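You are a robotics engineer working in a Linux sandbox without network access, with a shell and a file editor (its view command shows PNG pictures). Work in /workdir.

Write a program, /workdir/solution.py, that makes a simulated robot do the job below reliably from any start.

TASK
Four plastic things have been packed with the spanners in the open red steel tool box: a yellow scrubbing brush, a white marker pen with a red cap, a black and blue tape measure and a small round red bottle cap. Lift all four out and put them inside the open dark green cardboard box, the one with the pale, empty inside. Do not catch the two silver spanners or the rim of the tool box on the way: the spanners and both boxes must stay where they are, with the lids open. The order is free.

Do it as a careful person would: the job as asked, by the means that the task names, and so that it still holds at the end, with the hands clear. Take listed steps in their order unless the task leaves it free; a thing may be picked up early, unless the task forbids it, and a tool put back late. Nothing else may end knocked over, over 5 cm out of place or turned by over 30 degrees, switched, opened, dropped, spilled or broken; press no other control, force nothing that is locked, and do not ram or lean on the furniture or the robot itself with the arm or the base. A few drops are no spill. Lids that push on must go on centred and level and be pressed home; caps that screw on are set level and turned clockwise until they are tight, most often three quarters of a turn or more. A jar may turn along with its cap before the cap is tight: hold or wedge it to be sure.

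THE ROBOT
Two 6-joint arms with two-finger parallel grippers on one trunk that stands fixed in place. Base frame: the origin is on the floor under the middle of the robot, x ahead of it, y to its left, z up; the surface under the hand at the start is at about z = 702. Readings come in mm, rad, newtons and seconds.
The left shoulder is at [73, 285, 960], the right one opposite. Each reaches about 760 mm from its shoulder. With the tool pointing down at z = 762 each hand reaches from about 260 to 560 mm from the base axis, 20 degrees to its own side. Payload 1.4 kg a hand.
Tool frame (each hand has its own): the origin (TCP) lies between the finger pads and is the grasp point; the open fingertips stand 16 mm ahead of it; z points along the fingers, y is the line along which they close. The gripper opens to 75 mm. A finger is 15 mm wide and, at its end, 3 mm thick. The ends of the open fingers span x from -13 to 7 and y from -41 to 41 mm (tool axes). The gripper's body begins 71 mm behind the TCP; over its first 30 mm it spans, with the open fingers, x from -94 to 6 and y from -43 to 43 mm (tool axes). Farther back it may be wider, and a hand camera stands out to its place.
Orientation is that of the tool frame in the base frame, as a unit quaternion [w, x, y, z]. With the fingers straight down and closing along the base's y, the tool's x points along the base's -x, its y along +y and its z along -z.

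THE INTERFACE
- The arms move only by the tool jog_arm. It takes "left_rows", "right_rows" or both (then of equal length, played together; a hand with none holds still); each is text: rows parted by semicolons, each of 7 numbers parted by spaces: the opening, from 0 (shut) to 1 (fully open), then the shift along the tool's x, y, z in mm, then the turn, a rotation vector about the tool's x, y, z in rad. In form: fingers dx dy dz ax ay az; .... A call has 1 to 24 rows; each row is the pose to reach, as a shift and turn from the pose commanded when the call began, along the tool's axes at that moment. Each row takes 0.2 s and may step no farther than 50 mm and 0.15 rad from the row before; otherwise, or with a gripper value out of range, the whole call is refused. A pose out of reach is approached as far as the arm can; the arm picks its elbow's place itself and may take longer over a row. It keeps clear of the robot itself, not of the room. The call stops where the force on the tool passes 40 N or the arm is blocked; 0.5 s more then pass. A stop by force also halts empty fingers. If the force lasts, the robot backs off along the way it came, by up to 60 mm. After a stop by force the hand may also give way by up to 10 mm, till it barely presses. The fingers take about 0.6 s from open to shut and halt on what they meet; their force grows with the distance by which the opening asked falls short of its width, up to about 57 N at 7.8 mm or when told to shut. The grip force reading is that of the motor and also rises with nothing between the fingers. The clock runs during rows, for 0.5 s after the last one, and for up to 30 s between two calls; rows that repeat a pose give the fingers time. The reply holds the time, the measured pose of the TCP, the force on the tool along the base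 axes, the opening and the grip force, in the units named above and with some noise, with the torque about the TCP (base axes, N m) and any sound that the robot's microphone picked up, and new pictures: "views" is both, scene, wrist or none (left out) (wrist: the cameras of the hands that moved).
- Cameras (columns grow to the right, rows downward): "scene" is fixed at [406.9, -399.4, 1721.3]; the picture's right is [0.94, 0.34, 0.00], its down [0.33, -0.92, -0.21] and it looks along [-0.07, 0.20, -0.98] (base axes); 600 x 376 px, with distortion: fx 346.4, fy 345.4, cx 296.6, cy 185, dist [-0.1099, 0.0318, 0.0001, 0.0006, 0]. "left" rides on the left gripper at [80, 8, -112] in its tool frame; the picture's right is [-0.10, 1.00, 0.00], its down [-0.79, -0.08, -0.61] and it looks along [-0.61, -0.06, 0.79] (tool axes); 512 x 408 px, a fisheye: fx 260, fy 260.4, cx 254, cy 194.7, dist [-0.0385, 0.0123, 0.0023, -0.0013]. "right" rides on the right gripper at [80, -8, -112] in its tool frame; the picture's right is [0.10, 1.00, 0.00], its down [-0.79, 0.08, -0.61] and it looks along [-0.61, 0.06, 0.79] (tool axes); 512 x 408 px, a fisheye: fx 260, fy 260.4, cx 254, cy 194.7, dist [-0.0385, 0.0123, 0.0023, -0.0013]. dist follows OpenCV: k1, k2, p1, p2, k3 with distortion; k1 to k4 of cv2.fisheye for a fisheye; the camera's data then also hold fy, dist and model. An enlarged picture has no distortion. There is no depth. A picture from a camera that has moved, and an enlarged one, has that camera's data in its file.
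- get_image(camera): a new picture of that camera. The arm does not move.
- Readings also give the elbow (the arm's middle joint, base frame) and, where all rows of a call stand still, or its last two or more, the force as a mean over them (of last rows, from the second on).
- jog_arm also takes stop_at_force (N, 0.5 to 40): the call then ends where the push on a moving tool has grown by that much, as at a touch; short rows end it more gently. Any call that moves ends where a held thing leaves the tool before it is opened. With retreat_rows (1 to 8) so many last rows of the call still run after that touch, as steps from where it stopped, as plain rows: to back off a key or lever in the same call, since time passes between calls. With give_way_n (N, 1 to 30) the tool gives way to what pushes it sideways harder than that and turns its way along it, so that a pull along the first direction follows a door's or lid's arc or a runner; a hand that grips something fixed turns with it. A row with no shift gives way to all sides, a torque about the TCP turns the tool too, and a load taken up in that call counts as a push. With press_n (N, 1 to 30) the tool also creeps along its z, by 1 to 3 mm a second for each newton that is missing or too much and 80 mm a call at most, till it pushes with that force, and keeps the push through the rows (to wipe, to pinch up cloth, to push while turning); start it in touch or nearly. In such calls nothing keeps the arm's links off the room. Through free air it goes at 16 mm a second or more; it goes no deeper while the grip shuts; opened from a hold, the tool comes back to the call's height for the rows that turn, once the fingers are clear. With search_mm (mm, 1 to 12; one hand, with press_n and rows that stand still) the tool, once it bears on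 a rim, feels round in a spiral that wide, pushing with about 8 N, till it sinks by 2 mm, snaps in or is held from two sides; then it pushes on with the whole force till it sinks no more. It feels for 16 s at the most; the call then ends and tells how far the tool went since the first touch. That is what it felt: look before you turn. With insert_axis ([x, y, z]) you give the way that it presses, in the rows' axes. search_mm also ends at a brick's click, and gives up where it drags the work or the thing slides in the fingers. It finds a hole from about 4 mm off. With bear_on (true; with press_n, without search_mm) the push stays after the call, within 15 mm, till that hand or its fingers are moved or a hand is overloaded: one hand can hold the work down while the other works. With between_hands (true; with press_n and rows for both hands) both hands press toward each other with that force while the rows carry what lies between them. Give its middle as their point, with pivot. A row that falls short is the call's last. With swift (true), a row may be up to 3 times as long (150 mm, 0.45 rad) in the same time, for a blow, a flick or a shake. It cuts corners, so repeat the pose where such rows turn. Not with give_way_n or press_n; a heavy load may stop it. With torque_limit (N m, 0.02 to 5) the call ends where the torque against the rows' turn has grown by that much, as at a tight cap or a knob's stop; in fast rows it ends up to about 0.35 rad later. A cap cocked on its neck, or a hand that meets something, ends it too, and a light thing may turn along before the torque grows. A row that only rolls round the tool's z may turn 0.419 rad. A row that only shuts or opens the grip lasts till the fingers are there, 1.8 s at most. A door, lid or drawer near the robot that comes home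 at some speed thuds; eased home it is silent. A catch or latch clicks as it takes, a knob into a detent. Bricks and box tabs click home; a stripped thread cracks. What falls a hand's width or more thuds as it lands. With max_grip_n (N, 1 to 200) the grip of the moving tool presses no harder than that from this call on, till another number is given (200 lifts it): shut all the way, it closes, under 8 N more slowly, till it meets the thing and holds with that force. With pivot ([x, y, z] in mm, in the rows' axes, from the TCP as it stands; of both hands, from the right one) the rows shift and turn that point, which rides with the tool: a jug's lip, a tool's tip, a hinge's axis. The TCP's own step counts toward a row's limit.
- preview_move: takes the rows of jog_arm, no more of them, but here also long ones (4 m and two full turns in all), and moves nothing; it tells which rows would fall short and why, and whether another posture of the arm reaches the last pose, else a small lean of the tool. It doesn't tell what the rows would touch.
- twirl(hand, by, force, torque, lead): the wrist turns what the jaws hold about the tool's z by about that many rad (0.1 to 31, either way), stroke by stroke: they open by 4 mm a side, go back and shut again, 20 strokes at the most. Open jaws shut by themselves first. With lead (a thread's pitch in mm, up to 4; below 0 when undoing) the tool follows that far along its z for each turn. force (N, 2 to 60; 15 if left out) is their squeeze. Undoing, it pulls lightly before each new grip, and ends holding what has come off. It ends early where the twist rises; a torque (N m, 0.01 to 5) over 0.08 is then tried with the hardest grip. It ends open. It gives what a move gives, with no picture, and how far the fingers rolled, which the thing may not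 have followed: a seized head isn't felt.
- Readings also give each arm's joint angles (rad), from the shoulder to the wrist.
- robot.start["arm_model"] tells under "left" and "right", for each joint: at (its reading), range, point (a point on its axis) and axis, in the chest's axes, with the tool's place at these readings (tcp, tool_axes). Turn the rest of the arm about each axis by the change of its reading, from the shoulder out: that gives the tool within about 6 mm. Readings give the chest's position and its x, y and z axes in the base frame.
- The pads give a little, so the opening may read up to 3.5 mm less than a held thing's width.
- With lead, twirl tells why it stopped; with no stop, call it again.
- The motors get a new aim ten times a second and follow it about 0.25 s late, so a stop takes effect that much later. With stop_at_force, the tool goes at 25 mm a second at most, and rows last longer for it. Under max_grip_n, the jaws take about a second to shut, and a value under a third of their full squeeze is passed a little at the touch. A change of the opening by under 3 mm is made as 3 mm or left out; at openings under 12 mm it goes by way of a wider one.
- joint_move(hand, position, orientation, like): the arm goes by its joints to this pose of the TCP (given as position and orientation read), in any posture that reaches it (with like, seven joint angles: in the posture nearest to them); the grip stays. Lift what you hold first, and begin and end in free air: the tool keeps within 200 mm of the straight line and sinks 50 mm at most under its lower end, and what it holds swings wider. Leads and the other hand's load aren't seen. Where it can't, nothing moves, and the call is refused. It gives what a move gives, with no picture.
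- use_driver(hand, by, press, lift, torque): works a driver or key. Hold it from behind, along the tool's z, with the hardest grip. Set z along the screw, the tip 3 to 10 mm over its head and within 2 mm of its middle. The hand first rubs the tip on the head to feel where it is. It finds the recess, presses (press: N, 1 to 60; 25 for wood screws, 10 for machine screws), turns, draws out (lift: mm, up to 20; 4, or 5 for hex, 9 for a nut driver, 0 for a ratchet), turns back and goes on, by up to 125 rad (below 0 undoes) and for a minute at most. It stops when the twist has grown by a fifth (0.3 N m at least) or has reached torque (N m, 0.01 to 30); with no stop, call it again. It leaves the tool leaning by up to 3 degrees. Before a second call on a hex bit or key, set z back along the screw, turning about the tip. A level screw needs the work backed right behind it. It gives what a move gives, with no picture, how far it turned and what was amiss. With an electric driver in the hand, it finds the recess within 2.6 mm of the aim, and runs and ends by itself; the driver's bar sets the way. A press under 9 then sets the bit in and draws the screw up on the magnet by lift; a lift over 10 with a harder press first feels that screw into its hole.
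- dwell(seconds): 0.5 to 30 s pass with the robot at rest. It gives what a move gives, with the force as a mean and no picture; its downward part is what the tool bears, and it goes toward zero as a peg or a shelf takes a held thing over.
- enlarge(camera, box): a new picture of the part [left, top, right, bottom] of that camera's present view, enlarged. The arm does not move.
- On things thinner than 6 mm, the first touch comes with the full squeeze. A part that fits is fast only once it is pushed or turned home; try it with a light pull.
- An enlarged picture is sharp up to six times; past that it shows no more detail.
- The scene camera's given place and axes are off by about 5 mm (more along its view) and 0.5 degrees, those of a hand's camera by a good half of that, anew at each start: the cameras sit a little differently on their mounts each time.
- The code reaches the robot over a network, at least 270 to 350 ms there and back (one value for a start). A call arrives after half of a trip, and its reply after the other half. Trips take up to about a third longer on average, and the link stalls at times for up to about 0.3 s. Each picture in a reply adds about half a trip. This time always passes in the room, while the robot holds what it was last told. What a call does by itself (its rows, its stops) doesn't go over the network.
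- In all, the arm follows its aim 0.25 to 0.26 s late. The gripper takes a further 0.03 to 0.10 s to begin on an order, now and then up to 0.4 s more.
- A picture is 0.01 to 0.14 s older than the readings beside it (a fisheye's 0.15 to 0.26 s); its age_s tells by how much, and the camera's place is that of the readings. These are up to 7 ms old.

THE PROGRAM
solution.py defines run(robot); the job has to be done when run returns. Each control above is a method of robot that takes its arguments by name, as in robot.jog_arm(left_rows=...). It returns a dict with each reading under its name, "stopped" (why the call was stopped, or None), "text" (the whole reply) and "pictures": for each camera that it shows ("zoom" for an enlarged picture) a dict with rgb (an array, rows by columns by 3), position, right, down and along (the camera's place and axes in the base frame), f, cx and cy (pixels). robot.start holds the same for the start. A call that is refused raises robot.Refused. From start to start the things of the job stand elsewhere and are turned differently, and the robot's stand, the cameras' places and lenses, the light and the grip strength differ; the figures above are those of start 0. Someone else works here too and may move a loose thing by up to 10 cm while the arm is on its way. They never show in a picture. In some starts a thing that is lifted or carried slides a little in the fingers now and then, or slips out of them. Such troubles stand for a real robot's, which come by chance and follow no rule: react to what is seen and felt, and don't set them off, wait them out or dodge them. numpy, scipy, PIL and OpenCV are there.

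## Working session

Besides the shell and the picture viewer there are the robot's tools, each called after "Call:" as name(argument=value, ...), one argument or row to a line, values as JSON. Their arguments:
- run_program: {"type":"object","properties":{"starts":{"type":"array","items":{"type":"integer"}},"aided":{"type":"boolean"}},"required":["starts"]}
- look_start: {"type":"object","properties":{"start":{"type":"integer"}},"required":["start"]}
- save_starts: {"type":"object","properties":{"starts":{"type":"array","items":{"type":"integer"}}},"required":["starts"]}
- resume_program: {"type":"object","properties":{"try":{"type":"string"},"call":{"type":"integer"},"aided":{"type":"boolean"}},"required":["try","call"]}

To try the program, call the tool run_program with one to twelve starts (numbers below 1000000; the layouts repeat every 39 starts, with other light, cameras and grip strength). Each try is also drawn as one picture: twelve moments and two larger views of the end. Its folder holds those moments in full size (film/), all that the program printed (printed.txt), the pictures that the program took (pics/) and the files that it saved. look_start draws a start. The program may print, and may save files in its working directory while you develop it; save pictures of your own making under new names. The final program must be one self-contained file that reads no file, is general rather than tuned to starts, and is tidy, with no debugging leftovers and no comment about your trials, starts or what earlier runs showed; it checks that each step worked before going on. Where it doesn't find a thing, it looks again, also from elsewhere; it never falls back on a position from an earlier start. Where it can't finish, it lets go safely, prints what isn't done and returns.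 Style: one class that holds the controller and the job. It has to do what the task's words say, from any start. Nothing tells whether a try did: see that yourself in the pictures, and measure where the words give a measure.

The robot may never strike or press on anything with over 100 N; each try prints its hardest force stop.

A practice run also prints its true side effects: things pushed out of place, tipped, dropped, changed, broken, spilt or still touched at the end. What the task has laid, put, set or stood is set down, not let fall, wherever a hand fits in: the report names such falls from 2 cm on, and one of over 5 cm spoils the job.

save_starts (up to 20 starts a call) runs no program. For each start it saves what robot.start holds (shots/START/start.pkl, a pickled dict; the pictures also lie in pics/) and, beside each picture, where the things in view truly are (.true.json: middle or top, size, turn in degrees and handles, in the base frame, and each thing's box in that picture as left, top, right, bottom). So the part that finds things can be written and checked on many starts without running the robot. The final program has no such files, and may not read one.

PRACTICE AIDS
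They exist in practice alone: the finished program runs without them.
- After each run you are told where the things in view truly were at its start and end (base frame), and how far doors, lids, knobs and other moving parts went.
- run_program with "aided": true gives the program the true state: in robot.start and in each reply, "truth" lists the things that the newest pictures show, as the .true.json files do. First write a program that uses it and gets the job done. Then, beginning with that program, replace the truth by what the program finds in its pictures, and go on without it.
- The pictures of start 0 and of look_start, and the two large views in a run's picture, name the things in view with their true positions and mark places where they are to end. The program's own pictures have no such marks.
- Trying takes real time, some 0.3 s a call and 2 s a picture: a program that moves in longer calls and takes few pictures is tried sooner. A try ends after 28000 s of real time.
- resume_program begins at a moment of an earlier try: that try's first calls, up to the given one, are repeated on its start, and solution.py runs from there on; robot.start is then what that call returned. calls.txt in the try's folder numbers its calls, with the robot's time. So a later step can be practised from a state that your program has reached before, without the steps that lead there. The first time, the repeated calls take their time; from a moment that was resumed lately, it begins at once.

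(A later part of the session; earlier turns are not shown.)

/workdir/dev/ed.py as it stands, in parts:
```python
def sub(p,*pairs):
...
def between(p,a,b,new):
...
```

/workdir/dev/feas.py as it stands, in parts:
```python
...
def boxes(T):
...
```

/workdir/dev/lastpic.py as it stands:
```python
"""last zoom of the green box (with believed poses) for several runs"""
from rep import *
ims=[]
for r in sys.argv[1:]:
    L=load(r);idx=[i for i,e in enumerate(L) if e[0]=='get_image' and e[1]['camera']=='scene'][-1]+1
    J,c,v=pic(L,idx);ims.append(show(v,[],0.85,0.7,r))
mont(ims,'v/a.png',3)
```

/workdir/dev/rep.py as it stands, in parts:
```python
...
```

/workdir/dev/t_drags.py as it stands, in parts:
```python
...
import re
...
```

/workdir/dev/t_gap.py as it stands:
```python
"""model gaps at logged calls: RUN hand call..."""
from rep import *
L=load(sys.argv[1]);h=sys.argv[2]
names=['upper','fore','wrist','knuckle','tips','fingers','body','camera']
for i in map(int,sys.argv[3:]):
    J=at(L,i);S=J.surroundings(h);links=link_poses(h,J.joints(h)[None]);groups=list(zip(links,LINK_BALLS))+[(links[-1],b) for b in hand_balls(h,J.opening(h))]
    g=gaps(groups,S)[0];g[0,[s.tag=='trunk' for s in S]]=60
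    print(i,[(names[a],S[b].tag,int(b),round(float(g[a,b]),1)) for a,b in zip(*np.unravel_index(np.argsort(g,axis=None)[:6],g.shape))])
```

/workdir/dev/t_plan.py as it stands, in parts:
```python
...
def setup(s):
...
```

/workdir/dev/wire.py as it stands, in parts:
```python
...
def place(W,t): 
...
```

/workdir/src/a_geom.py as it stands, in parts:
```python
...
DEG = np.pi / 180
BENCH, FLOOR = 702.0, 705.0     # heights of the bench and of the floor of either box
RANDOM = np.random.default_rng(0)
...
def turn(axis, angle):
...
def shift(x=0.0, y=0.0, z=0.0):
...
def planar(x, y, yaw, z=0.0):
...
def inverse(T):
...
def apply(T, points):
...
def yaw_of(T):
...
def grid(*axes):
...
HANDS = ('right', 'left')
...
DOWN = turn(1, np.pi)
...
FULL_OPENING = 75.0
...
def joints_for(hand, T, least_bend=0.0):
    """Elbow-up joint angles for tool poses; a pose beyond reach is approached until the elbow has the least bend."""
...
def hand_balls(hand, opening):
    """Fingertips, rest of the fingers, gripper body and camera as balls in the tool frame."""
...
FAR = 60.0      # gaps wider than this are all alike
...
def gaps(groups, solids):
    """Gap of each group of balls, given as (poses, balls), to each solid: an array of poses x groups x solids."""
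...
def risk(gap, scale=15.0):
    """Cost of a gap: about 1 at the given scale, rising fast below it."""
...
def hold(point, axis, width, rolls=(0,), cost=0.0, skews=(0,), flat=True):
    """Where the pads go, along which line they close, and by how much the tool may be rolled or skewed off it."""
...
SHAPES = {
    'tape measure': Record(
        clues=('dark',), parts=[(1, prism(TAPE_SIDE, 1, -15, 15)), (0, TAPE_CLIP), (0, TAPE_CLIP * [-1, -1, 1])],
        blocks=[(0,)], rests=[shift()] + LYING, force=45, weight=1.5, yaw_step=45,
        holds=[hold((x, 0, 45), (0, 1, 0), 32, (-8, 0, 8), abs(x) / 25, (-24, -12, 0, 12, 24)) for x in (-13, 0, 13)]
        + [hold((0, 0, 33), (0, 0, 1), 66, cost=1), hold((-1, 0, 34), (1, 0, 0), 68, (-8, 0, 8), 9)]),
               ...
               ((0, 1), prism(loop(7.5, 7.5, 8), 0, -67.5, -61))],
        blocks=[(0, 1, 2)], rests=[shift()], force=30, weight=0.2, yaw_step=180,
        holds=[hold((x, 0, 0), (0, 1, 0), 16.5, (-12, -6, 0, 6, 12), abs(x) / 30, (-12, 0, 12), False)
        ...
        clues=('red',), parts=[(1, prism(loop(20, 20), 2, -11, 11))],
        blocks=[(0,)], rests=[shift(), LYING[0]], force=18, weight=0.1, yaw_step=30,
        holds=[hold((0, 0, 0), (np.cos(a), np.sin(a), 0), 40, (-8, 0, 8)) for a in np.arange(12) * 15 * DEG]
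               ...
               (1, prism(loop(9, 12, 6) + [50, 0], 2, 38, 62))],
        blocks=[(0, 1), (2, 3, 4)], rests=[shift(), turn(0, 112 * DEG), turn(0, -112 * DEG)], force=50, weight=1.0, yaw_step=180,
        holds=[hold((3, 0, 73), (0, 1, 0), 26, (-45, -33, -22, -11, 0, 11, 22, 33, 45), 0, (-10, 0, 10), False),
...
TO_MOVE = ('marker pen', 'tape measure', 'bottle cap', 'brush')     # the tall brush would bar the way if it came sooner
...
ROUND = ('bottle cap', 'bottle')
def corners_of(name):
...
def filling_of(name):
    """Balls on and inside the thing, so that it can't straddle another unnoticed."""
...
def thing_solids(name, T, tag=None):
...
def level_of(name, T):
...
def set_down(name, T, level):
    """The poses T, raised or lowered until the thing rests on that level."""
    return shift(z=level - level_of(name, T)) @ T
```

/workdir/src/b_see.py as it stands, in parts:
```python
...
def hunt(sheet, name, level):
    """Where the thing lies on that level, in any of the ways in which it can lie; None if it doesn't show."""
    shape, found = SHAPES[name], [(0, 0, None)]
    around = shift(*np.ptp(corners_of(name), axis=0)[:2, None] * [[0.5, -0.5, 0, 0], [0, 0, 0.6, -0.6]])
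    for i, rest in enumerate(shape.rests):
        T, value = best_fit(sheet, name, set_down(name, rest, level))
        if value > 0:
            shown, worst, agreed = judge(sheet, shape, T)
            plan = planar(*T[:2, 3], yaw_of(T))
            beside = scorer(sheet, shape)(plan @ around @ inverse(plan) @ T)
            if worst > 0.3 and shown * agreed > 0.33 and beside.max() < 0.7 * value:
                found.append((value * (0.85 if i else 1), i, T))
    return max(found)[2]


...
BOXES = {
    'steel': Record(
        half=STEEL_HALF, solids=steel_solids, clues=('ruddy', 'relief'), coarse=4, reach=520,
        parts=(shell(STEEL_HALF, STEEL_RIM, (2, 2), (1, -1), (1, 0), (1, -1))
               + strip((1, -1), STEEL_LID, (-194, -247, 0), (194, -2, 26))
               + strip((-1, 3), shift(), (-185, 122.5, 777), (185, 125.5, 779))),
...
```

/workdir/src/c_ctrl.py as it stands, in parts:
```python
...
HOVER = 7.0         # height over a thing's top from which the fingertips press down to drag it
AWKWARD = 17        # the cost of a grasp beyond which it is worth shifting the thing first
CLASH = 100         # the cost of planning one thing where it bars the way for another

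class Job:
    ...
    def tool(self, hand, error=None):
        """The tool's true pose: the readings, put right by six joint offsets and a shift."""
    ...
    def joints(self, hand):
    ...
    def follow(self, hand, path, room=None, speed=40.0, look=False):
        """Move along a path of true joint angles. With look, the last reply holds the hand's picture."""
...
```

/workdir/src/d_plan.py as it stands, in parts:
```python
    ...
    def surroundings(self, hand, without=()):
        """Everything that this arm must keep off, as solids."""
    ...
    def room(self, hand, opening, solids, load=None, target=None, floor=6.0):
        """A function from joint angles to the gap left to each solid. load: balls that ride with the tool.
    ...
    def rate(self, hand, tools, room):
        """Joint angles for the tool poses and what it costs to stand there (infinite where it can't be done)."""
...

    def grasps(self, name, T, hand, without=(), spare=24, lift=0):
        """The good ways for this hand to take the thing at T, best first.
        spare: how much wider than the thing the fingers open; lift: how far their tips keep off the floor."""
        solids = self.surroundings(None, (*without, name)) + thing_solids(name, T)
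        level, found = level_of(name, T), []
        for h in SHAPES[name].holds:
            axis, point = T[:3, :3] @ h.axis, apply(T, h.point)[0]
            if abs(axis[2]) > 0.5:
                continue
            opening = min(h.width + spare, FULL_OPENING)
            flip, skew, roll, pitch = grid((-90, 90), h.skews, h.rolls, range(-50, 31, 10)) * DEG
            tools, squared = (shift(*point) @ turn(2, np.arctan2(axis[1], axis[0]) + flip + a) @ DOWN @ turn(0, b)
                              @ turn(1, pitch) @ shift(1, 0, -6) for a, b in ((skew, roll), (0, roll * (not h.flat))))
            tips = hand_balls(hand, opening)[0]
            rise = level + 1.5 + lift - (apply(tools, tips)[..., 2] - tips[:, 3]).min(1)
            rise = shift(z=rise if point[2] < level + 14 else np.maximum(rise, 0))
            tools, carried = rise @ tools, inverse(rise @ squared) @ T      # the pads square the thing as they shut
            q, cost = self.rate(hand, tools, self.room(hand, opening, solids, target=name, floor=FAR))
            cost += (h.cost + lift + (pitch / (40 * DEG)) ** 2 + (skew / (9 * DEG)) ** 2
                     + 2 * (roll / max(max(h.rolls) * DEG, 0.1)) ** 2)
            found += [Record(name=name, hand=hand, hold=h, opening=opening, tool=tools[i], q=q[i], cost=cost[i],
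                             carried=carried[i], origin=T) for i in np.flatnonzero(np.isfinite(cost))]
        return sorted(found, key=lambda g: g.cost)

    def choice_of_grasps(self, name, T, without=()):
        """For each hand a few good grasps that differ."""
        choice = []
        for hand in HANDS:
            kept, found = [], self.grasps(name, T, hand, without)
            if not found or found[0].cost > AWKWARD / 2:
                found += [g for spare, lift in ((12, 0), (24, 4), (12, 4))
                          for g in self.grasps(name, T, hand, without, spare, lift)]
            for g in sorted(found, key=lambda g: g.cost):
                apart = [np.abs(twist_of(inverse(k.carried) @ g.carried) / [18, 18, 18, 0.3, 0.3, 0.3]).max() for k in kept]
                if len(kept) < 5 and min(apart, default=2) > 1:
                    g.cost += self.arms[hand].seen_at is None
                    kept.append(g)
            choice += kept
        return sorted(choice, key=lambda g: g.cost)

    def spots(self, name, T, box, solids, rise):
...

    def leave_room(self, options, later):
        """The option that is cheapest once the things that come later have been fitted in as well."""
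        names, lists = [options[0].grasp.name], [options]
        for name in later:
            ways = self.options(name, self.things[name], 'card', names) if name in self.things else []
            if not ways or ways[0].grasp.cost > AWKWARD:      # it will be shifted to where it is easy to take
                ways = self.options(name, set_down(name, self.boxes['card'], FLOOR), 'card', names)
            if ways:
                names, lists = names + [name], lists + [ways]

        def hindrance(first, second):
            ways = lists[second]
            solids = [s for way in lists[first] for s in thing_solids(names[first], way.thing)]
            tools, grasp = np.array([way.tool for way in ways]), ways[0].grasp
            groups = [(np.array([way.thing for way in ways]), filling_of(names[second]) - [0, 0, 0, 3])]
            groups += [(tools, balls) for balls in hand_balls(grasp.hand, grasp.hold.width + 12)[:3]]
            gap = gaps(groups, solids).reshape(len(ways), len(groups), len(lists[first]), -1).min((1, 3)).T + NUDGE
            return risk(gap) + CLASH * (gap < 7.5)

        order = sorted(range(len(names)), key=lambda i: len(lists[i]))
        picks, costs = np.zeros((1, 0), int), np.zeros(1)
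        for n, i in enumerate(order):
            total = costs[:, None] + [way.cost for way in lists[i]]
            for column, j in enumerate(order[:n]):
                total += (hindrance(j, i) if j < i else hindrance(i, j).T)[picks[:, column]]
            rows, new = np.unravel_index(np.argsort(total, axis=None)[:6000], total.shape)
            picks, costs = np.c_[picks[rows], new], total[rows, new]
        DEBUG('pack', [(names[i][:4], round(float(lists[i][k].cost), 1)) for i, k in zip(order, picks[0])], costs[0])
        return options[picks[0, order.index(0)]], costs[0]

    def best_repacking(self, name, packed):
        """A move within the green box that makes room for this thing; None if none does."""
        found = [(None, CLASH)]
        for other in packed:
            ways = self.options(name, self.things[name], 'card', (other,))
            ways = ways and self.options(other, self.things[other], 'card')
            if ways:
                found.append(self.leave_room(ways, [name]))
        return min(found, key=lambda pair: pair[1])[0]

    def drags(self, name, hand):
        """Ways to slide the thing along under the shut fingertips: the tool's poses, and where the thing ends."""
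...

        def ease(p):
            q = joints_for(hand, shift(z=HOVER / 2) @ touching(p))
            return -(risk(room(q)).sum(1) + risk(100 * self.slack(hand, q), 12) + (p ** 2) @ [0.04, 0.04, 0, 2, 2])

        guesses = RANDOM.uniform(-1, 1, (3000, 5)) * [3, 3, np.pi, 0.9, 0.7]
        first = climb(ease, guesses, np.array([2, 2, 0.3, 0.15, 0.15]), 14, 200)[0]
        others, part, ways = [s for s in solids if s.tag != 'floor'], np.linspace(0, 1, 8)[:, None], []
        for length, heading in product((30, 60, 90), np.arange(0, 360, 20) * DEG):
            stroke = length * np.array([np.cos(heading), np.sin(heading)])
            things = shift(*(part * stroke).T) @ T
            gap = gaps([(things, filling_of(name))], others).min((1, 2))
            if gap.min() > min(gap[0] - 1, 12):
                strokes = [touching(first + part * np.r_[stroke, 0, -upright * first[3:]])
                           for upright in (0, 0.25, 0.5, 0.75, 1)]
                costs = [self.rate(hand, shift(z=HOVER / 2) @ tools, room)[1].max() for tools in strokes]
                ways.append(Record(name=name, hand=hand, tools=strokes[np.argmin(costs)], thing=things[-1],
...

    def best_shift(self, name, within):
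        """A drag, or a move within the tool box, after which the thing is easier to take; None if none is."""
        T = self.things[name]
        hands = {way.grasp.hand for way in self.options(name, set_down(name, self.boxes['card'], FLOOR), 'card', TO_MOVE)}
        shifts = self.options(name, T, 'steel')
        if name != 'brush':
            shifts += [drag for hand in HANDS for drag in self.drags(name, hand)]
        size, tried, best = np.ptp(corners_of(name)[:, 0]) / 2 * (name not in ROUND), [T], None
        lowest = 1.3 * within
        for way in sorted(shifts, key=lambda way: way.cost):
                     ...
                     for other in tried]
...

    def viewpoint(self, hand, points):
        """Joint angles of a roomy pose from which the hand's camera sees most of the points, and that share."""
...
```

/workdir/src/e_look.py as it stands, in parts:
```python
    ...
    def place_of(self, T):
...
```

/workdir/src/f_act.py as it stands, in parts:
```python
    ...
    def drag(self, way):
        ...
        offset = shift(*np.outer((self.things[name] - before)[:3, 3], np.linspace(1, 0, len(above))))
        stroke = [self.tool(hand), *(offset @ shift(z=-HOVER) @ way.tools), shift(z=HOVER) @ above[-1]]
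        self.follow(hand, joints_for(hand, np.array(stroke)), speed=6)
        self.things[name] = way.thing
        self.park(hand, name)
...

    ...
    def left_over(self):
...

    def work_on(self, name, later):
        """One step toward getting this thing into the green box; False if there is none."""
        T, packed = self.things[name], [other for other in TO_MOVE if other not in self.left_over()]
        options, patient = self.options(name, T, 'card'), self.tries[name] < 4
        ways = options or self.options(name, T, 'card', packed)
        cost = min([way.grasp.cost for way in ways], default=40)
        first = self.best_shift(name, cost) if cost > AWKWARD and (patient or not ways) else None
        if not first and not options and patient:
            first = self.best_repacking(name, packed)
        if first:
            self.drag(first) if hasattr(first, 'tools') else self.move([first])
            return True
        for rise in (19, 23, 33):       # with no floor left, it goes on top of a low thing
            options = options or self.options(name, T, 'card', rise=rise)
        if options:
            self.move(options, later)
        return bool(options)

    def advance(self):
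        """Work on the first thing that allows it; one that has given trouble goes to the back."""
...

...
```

```bash
cd /workdir; cp -r src src_v3; cat dev/ed.py; cd dev; cat > /tmp/e.py <<'E'
from ed import *
sub('a_geom',", weight=1.5, yaw_step=45,",", weight=1.5,",", weight=0.2, yaw_step=180,",", weight=0.2,",", weight=0.1, yaw_step=30,",", weight=0.1,",
 "        blocks=[(0, 1), (2, 3, 4)], rests=[shift(), turn(0, 112 * DEG), turn(0, -112 * DEG)], force=50, weight=1.0, yaw_step=180,",
 "        blocks=[(0, 1), (2, 3, 4)], rests=[shift(), turn(0, 112 * DEG), turn(0, -112 * DEG)], force=50, weight=1.0,",
 '''    return shift(z=level - level_of(name, T)) @ T''','''    return shift(z=level - level_of(name, T)) @ T


def attitude_of(T):
    """The way a thing lies, apart from its place and heading."""
    return inverse(planar(*T[:2, 3], yaw_of(T), T[2, 3])) @ T''')
sub('b_see',"(0.85 if i else 1)","(0.72 if i else 1)")
between('d_plan','    def grasps(','    def leave_room(','''    def grasps(self, name, T, hand, without=(), spare=24, lift=0):
        """The good ways for this hand to take the thing at T, best first.
        spare: how much wider than the thing the fingers open; lift: how far their tips keep off the floor."""
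        others = self.surroundings(None, (*without, name))
        solids, level, found = others + thing_solids(name, T), level_of(name, T), []
        for h in SHAPES[name].holds:
            axis, point = T[:3, :3] @ h.axis, apply(T, h.point)[0]
            if abs(axis[2]) > 0.5:
                continue
            opening = min(h.width + spare, FULL_OPENING)
            flip, skew, roll, pitch = grid((-90, 90), h.skews, h.rolls, range(-50, 31, 10)) * DEG
            tools, squared = (shift(*point) @ turn(2, np.arctan2(axis[1], axis[0]) + flip + a) @ DOWN @ turn(0, b)
                              @ turn(1, pitch) @ shift(1, 0, -6) for a, b in ((skew, roll), (0, roll * (not h.flat))))
            tips = hand_balls(hand, opening)[0]
            rise = level + 1.5 + lift - (apply(tools, tips)[..., 2] - tips[:, 3]).min(1)
            rise = shift(z=rise if point[2] < level + 14 else np.maximum(rise, 0))
            tools, carried = rise @ tools, inverse(rise @ squared) @ T      # the pads square the thing as they shut
            q, cost = self.rate(hand, tools, self.room(hand, opening, solids, target=name, floor=FAR))
            cost += (h.cost + lift + (pitch / (40 * DEG)) ** 2 + (skew / (9 * DEG)) ** 2
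                     + 2 * (roll / max(max(h.rolls) * DEG, 0.1)) ** 2)
            shut = gaps([(tools, np.vstack(hand_balls(hand, h.width)[:2]))], others[1:]).min((1, 2))
            found += [Record(name=name, hand=hand, hold=h, opening=opening, tool=tools[i], q=q[i], cost=cost[i],
                             carried=carried[i], origin=T)      # nothing else may come between the fingers
                      for i in np.flatnonzero(np.isfinite(cost) & (shut > -1))]
        return sorted(found, key=lambda g: g.cost)

    def choice_of_grasps(self, name, T, without=(), count=14, extra=0):
        """For each hand some good grasps that differ, with an extra cost on each."""
        choice = []
        for hand in HANDS:
            kept, found = [], self.grasps(name, T, hand, without)
            if not found or found[0].cost > AWKWARD / 2:
                found += [g for spare, lift in ((12, 0), (24, 4), (12, 4))
                          for g in self.grasps(name, T, hand, without, spare, lift)]
            found.sort(key=lambda g: g.cost)
            while found and len(kept) < count:
                kept.append(found[0])
                offsets = np.array([g.carried for g in found]) - found[0].carried
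                apart = np.linalg.norm(offsets / [0.42, 0.42, 0.42, 18], axis=(1, 2))
                found = [g for g, distance in zip(found, apart) if distance > 1]
            for g in kept:
                g.cost += extra + (self.arms[hand].seen_at is None)
            choice += kept
        return sorted(choice, key=lambda g: g.cost)

    def spots(self, name, T, box, without=(), rise=0):
        """Poses in which the thing, lying as it does at T, fits on the floor of a box, and what each costs."""
        half, poses = np.array(BOXES[box].half) - [10, 7], []
        *steps, yaw_step = (18, 7, 15) if box == 'card' else (18, 25, 30)
        for yaw in np.arange(0, 360, yaw_step) * DEG:
            outline = apply(turn(2, yaw) @ attitude_of(T), corners_of(name))[:, :2]
            low, high = -half - outline.min(0), half - outline.max(0)
            if (low < high).all():
                x, y = grid(*[np.linspace(a, b, int((b - a) / step) + 2) for a, b, step in zip(low, high, steps)])
                poses.append(self.boxes[box] @ planar(x, y, yaw) @ attitude_of(T))
        poses = set_down(name, np.concatenate(poses), FLOOR + rise)
        solids = self.surroundings(None, (*without, name))
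        gap = gaps([(poses, filling_of(name))], solids[1:])[:, 0]
        free = RANDOM.permutation(np.flatnonzero(gap.min(1) > 0))[:900]
        return poses[free], risk(gap[free] + [5 + 2 * (s.tag == 'packed') for s in solids[1:]]).sum(1), solids

    def placings(self, grasps, poses, costs, solids):
        """For each pose of the thing, the cheapest of the grasps that can set it down there; best first."""
        best, lowest = {}, np.full(len(poses), np.inf)
        for g, lean in product(grasps, (0, -10, 10)):
            extra = g.cost + abs(lean) / 3
            todo = np.flatnonzero(lowest > costs + extra + 2)
            if len(todo):
                things = poses[todo] @ inverse(g.carried) @ turn(1, lean * DEG) @ g.carried
                things[:, :2, 3] = poses[todo, :2, 3]
                things = set_down(g.name, things, level_of(g.name, poses[todo]))
                tools = things @ inverse(g.carried)
                q, cost = self.rate(g.hand, tools, self.room(g.hand, g.hold.width + 12, solids, floor=FAR))
                cost += costs[todo] + extra + 0.15 * np.abs(q - g.q).max(1)
                for k in np.flatnonzero(cost < lowest[todo]):
                    best[todo[k]] = Record(grasp=g, thing=poses[todo[k]], tool=tools[k], q=q[k], cost=cost[k])
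                    lowest[todo[k]] = cost[k]
        return sorted(best.values(), key=lambda p: p.cost)

    def options(self, name, box, without=(), rise=0):
        """Ways to move the thing into a box, best first."""
        T = self.things[name]
        return self.placings(self.choice_of_grasps(name, T, without), *self.spots(name, T, box, without, rise))

    def prospects(self, name, without=()):
        """Ways to pack the thing, with those that may open up once it has been shifted to a handier place."""
        T = self.things.get(name, shift())
        handy = set_down(name, self.boxes['card'] @ attitude_of(T), FLOOR)
        grasps = self.choice_of_grasps(name, T, without) if name in self.things else []
        grasps += self.choice_of_grasps(name, handy, TO_MOVE, 4, AWKWARD)
        return self.placings(grasps, *self.spots(name, T, 'card', without))

''')
between('d_plan','    def leave_room(','        def hindrance(','''    def leave_room(self, options, later):
        """The option that is cheapest once the things that come later have been fitted in as well, and that cost."""
        names, lists = [options[0].grasp.name], [options]
        for name in later:
            ways = self.prospects(name, names)
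            if ways:
                names, lists = names + [name], lists + [ways]
        lists = [ways[:100] + ways[100::len(ways) // 300 + 1] for ways in lists]

''')
sub('d_plan',"return options[picks[0, order.index(0)]], costs[0]","return lists[0][picks[0, order.index(0)]], costs[0]",
"""            ways = self.options(name, self.things[name], 'card', (other,))
            ways = ways and self.options(other, self.things[other], 'card')
""","""            ways = self.prospects(name, (other,)) and self.options(other, 'card')
""","product((30, 60, 90),","product((40, 65, 90),")
between('d_plan','    def best_shift(','    def viewpoint(','''    def best_shift(self, name, within, without=()):
        """A drag, or a move within the tool box, that brings the cost of packing the thing under this; or None."""
        T = self.things[name]
        spots, shifts = self.spots(name, T, 'card', without), self.options(name, 'steel')
        if name != 'brush':
            shifts += [drag for hand in HANDS for drag in self.drags(name, hand)]
        size, tried, best = np.ptp(corners_of(name)[:, 0]) / 2 * (name not in ROUND), [T], None
        for way in sorted(shifts, key=lambda way: way.cost):
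            apart = [np.hypot(np.linalg.norm((way.thing - other)[:2, 3]), size * np.linalg.norm((way.thing - other)[:2, 0]))
                     for other in tried]
            if len(tried) <= 40 and way.cost < min(RASH, within - 4) and min(apart) > 14 + size / 4:
                tried.append(way.thing)
                grasps = [g for g in self.choice_of_grasps(name, way.thing, count=5) if way.cost + g.cost < within]
                way.after = min([then.cost for then in self.placings(grasps, *spots)], default=np.inf)
                if way.cost + way.after < within:
                    best, within = way, way.cost + way.after
        return best

''')
sub('c_ctrl',"CLASH = 100 ","RASH = 28           # the cost beyond which a shift is not worth its risk\nCLASH = 100 ")
between('f_act','    def work_on(','    def advance(','''    def work_on(self, name, later):
        """One step toward getting this thing into the green box; False if there is none."""
        packed = [other for other in TO_MOVE if other not in self.left_over()]
        options, patient, first = self.options(name, 'card'), self.tries[name] < 4, None
        if not options or patient and options[0].grasp.cost > AWKWARD:
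            first = self.best_shift(name, options[0].cost + 4 if options else CLASH)
        if not first and not options:
            first = patient and self.best_repacking(name, packed)
            for rise in (8, 19, 26, 33):    # with no floor left, it goes on top of a low thing
                options = options or self.options(name, 'card', rise=rise)
            first = first or not options and self.best_shift(name, CLASH, packed)
        if first:
            self.drag(first) if hasattr(first, 'tools') else self.move([first])
        elif options:
            self.move(options, later)
        return bool(first or options)

''')
sub('f_act',"""        stroke = [self.tool(hand), *(offset @ shift(z=-HOVER) @ way.tools), shift(z=HOVER) @ above[-1]]
        self.follow(hand, joints_for(hand, np.array(stroke)), speed=6)
""","""        stroke = joints_for(hand, offset @ shift(z=-PRESS) @ way.tools)
        for path in ([self.joints(hand), stroke[0]], stroke, [stroke[-1], joints_for(hand, shift(z=HOVER) @ above[-1])]):
            self.follow(hand, path, speed=6)
""")
sub('c_ctrl',"AWKWARD = 17 ","PRESS = 11.0        # how far below the top they are then aimed; the soft arm makes a few newtons of it\nAWKWARD = 17 ")
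E
python /tmp/e.py; cd ..; cat > dev/t_shift.py <<'E'
"""offline: play the job's decisions on true layouts"""
from t_plan import *
for s in map(int,sys.argv[1:]):
    J=setup(s);print(s,end=' ');t=time.time()
    def move(options,later=()):
        w,c=J.leave_room(options,later) if later else (options[0],0);g=w.grasp;J.arms[g.hand].seen_at=g.q;p=J.place_of(J.things[g.name]);J.things[g.name]=w.thing
        z=level_of(g.name,w.thing)-FLOOR
        print(f'| {"clash " if c>100 else ""}{g.name[:4]} {g.hand[0]}{g.hold.width:.0f} {g.cost:.0f}+{w.cost-g.cost:.0f}'+(' RELAY' if J.place_of(w.thing)=='steel' else ' REPACK' if p=='card' else '')+(f' RISE{z:.0f}' if z>1 else ''),end=' ')
    def drag(w):
        print(f'| drag {w.name[:4]} {w.hand[0]} {w.cost:.0f}>{w.after:.0f}',end=' ');J.things[w.name]=w.thing
    J.move,J.drag=move,drag
    while not all(J.tries[n]>=8 for n in J.left_over()): J.advance()
    print('LEFT' if J.left_over() else '',J.left_over() or '',f'{time.time()-t:.0f}s',flush=True)
E
export OMP_NUM_THREADS=1 OPENBLAS_NUM_THREADS=1; (timeout 550 python dev/t_shift.py 36 20 0 > /tmp/o1 2>&1 &); timeout 550 python dev/t_shift.py 29 16 > /tmp/o2 2>&1; sleep 20; cat /tmp/o1 /tmp/o2
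```

```text
def sub(p,*pairs):
    p='/workdir/src/'+p;s=open(p).read()
    for a,b in zip(pairs[::2],pairs[1::2]):
        assert s.count(a)==1,(s.count(a),a)
        s=s.replace(a,b)
    open(p,'w').write(s)
def between(p,a,b,new):
    p='/workdir/src/'+p;s=open(p).read();i=s.index(a);j=s.index(b,i) if b else len(s)
    open(p,'w').write(s[:i]+new+s[j:])
36 | clash mark l16 11+12 | tape r68 14+6 | drag bott l 2>1 | bott r40 3+5 | brus l26 14+13 RISE33   13s
20 | mark l16 4+8 | tape l32 2+12 | bott r40 11+5 | brus l26 5+8   5s
0 | mark r16 3+4 | tape r32 1+7 | bott r40 3+8 | brus r26 2+10   6s
29 | clash mark r16 6+5 | tape r32 1+15 | bott r40 3+15 | brus r26 10+9   7s
Traceback (most recent call last):
  File "/workdir/dev/t_shift.py", line 4, in <module>
    J=setup(s);print(s,end=' ');t=time.time()
  File "/workdir/dev/t_plan.py", line 5, in setup
    F=Fake(s);J=Job(F);T=truth(s)
  File "/workdir/dev/fake.py", line 7, in __init__
    s.start=start(n); s.start['truth']=[dict(t,name=t['name']) for t in truth(n).values()]; s.r=dict(s.start); s.cmd={}; s.calls=0; s.rows=0; s.trace=[]
            ~~~~~^^^
  File "/workdir/dev/lib.py", line 9, in start
    def start(s): return pickle.load(open(f'shots/{s}/start.pkl','rb'))
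                                     ~~~~^^^^^^^^^^^^^^^^^^^^^^^^^^^^^
FileNotFoundError: [Errno 2] No such file or directory: 'shots/16/start.pkl'Traceback (most recent call last):
  File "/tmp/e.py", line 1, in <module>
    from ed import *
ModuleNotFoundError: No module named 'ed'
```

```bash
cd /workdir; sed -i "s#p='/workdir/src/'+p;#p='/workdir/src/'+p.replace('.py','')+'.py';#" dev/ed.py; PYTHONPATH=dev python /tmp/e.py && echo applied; export OMP_NUM_THREADS=1 OPENBLAS_NUM_THREADS=1; (timeout 550 python dev/t_shift.py 36 20 0 > /tmp/o1 2>&1 &); timeout 550 python dev/t_shift.py 29 55 34 > /tmp/o2 2>&1; sleep 10; cat /tmp/o1 /tmp/o2
```

```text
applied
36 | mark l16 11+12 | tape r68 14+6 | drag bott l 1>6 | bott r40 4+5 | brus l26 4+8 RELAY | brus r26 4+10   26s
20 | mark l16 5+4 | tape l32 2+7 | bott r40 11+9 | brus l26 5+11   12s
0 | mark r16 3+4 | tape r32 1+4 | bott r40 4+6 | brus r26 2+11   14s
29 | mark r16 5+8 | tape r32 1+2 | bott r40 6+14 | brus r26 10+17   15s
55 | mark r16 16+4 | tape r68 14+4 | drag bott l 4>6 | bott r40 3+9 | brus r26 8+14   22s
34 | mark l16 4+3 | tape l32 2+15 | bott l40 4+7 | brus l26 5+8   13s
```

```bash
cd /workdir; export OMP_NUM_THREADS=1 OPENBLAS_NUM_THREADS=1; (timeout 570 python dev/t_shift.py 1 2 3 4 5 6 7 8 10 11 12 13 14 15 17 18 > /tmp/o1 2>&1 &); timeout 570 python dev/t_shift.py 19 21 22 23 24 25 26 27 28 30 31 32 33 35 37 38 > /tmp/o2 2>&1; sleep 5; cat /tmp/o1 /tmp/o2
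```

```text
1 | mark r16 3+4 | tape r32 1+6 | bott r40 3+8 | brus r26 1+9   28s
2 | mark r16 4+4 | tape r32 2+4 | bott r40 6+7 | brus r26 6+10   27s
3 | mark r16 3+3 | tape r32 1+4 | bott r40 6+5 | brus r26 1+11   31s
4 | mark r16 3+4 | tape r32 1+5 | bott r40 4+6 | brus r26 2+9   30s
5 | mark r16 4+4 | tape r32 1+4 | bott r40 3+7 | brus r26 4+9   28s
6 | mark r16 3+1 | tape r32 1+12 | bott r40 4+6 | brus r26 3+8   22s
7 | mark r16 4+5 | tape r32 1+4 | bott r40 4+7 | brus r26 5+9   32s
8 | mark r16 9+2 | tape r32 4+11 | bott r40 4+6 | brus l26 13+8   28s
10 | mark r16 3+1 | tape r32 1+11 | bott r40 4+6 | brus r26 1+8   33s
11 | mark r16 7+4 | tape r32 1+8 | bott r40 6+7 | brus r26 7+11   28s
12 | mark r16 4+7 | tape r32 1+4 | bott r40 4+9 | brus r26 2+8   27s
13 | mark r16 3+2 | tape r32 1+10 | bott r40 6+7 | brus r26 1+9   29s
14 | mark r16 3+4 | tape r32 1+4 | bott r40 6+5 | brus r26 4+11   29s
15 | mark r16 3+4 | tape r32 1+6 | bott r40 4+6 | brus r26 2+10   22s
17 | mark r16 3+4 | tape r32 1+4 | bott r40 4+8 | brus r26 3+8   30s
18 | mark r16 10+2 | tape r68 13+3 | drag bott l 4>6 | bott r40 6+11 | brus r26 4+10   35s
19 | mark r16 3+1 | tape r32 1+9 | bott r40 4+8 | brus r26 3+8   29s
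21 | mark r16 7+3 | tape r32 1+5 | bott r40 6+11 | brus r26 1+13   28s
22 | mark r16 3+6 | tape r32 1+6 | bott r40 9+25 | brus r26 2+9   26s
23 | mark r16 3+4 | tape r32 1+4 | bott r40 4+5 | brus r26 1+10   34s
24 | mark r16 8+4 | tape r32 1+9 | bott r40 4+6 | brus r26 5+10   27s
25 | mark r16 13+6 | tape r32 5+1 | bott r40 8+8 | brus l26 14+3 RELAY | brus r26 6+16   23s
26 | mark r16 9+4 | tape r68 13+5 | drag bott r 3>8 | bott r40 3+5 | brus r26 2+10   47s
27 | mark r16 4+5 | tape r32 1+4 | bott r40 3+7 | brus r26 5+9   33s
28 | mark r16 6+5 | tape r68 14+3 | drag bott l 4>9 | bott r40 6+9 | brus r26 4+11   52s
30 | mark r16 4+4 | tape r32 1+4 | bott r40 4+8 | brus r26 4+9   27s
31 | mark r16 4+5 | tape r32 1+4 | bott r40 4+8 | brus r26 2+8   23s
32 | mark r16 9+6 | tape r32 14+3 | drag bott l 2>9 | bott r40 2+11 | brus l26 3+9   32s
33 | mark l16 6+11 | drag tape l 1>13 | tape r32 12+4 | drag bott l 3>11 | bott r40 17+10 | brus l26 8+15   37s
35 | mark r16 3+4 | tape r32 1+4 | bott r40 4+8 | brus r26 2+8   27s
37 | mark r16 5+4 | tape r32 1+6 | bott r40 5+7 | brus r26 3+8   26s
38 | mark r16 11+2 | tape r32 13+9 | drag bott l 3>5 | bott r40 3+6 | brus l26 3+14   27s
```

```bash
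cd /workdir; for f in runs/0{08,09,10,11}*/debug.txt; do grep -A14 "width 68" $f | grep -E "width 68|grip tape|put tape|Trouble" | head -3 | sed -E "s/ +/ /g" | cut -c1-90 | tr '\n' ' ' | sed "s#^#$(basename $(dirname $f)) #" | grep width; done; grep -h "Trouble" runs/0{07,08,09,10,11}*/debug.txt | sed -E 's/^\[[^]]*\] PRINT //; s/[0-9]+//g' | cut -c1-110 | sort | uniq -c | sort -rn
```

```text
008_start18 [51 219s] move tape measure right 9.44 20.73 width 68 to [ 286.5 -239.5 705. ] [53 237s] PRINT Trouble: row 13 steps farther than a row can; nothing moved [53 237s] PRINT Trouble: there is no clear path for the right arm 
009_start18 [31 100s] move tape measure right 9.37 13.09 width 68 to [ 338.6 -191.3 705. ] [39 126s] grip tape measure 71.6 [ 0.3 -0.1 1.5]  [44 140s] put tape measure [-0.2 -0.4 -2.7] [0.5, -0.6, 1.6] 71.6 
009_start41 [25 72s] move tape measure right 8.51 11.89 width 68 to [ 372.2 -380.6 705. ] [32 93s] grip tape measure 72.2 [0.8 0.4 1.3]  [34 102s] PRINT Trouble: the green box is not where it was 
010_start67 [30 112s] move tape measure left 13.54 27.41 width 68 to [ 269.5 -174.9 705. ] [37 139s] grip tape measure 71.8 [0.7 1.6 0.4] [42 153s] put tape measure [2.8 0.9 0.1] [-2.9, 8.1, 0.1] 71.8 
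011_start55 [65 232s] move tape measure right 13.72 16.37 width 68 to [ 429.2 -283.7 705. ] [72 272s] grip tape measure 71.4 [ 0.6 0.6 -1.3] [76 285s] put tape measure [-1.3 -0. -1.3] [-2.4, 0.7, 1.3] 71.4 
011_start59 [70 231s] move tape measure left 20.58 43.33 width 68 to [ 469.5 -243.8 743. ] [76 257s] grip tape measure 74.1 [-1.3 -1.1 -0.4] [80 269s] put tape measure [-0.8 1.3 -0.7] [-2.2, 3.0, -0.6] 72.2 
011_start65 [23 83s] move tape measure right 13.06 16.55 width 68 to [ 347.2 -323.1 705. ] [29 113s] grip tape measure 71.6 [0.4 0.5 1. ] [33 126s] put tape measure [ 1.3 -0.4 -0.7] [1.3, 0.0, 2.5] 71.6 
011_start72 [52 191s] move tape measure right 25.41 37.86 width 68 to [ 551.7 -133.8 705. ] [60 228s] grip tape measure 72.4 [0.6 1.7 0.5] [65 241s] put tape measure [4.7 3.3 3.9] [-1.3, -0.3, 2.0] 72.4 
011_start75 [35 136s] move tape measure right 14.47 18.98 width 68 to [ 418.7 -145.5 705. ] [44 174s] grip tape measure 71.3 [ 0.9 -0.8 1.2] [45 177s] PRINT Trouble: the right arm was stopped: stopped in row 6 (right hand): the hel 
011_start77 [24 84s] move tape measure right 13.55 22.98 width 68 to [ 411.7 -257.7 705. ] [31 116s] grip tape measure 71.6 [0.1 0.6 0.1] [35 128s] put tape measure [ 1. 1.3 -1. ] [-0.3, 0.9, 2.8] 71.3 
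      8 Trouble: the marker pen is not where it was
      6 Trouble: there is no clear path for the right arm
      5 Trouble: the right arm is  mm off its path
      4 Trouble: the right arm was stopped: stopped in row  (right hand): the held thing left the tool; the commanded 
      3 Trouble: the right hand does not see where it is
      3 Trouble: the right arm was stopped: stopped in row  (right hand): the arm was blocked (forearm on something ou
      2 Trouble: the left arm is  mm off its path
      1 Trouble: there is no room to set the bottle cap down
      1 Trouble: the right hand does not get to the marker pen
      1 Trouble: the right arm was stopped: stopped in row  (right hand): the arm was blocked; the commanded pose is n
      1 Trouble: the right arm was stopped: stopped in row  (right hand): the arm was blocked (hand on something outsi
      1 Trouble: the left arm was stopped: stopped in row  (left hand): the held thing left the tool; the commanded po
      1 Trouble: the left arm was stopped: stopped in row  (left hand): the force on the tool passed its limit at  N (
      1 Trouble: the left arm was stopped: stopped in row  (left hand): the arm was blocked (hand on something outside
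      1 Trouble: the green box is not where it was
      1 Trouble: the brush is not where it was
      1 Trouble: the bottle cap is not where it was
      1 Trouble: the bottle cap has slipped out of the hand
      1 Trouble: row  steps farther than a row can; nothing moved
```

```bash
cd /workdir; python dev/build.py dev; cat dev/build.py
```

```text
1828 lines
"""python dev/build.py dev|final"""
import sys,glob,re
src=''.join(open(f).read() for f in sorted(glob.glob('/workdir/src/*.py')))
if sys.argv[1]=='final':
    src=re.sub(r'^ *DEBUG\(.*\n','',src,flags=re.M)
else:
    src+=open('/workdir/dev/wrap.py').read()
open('/workdir/solution.py','w').write(src);compile(src,'s','exec');print(len(src.splitlines()),'lines')
```

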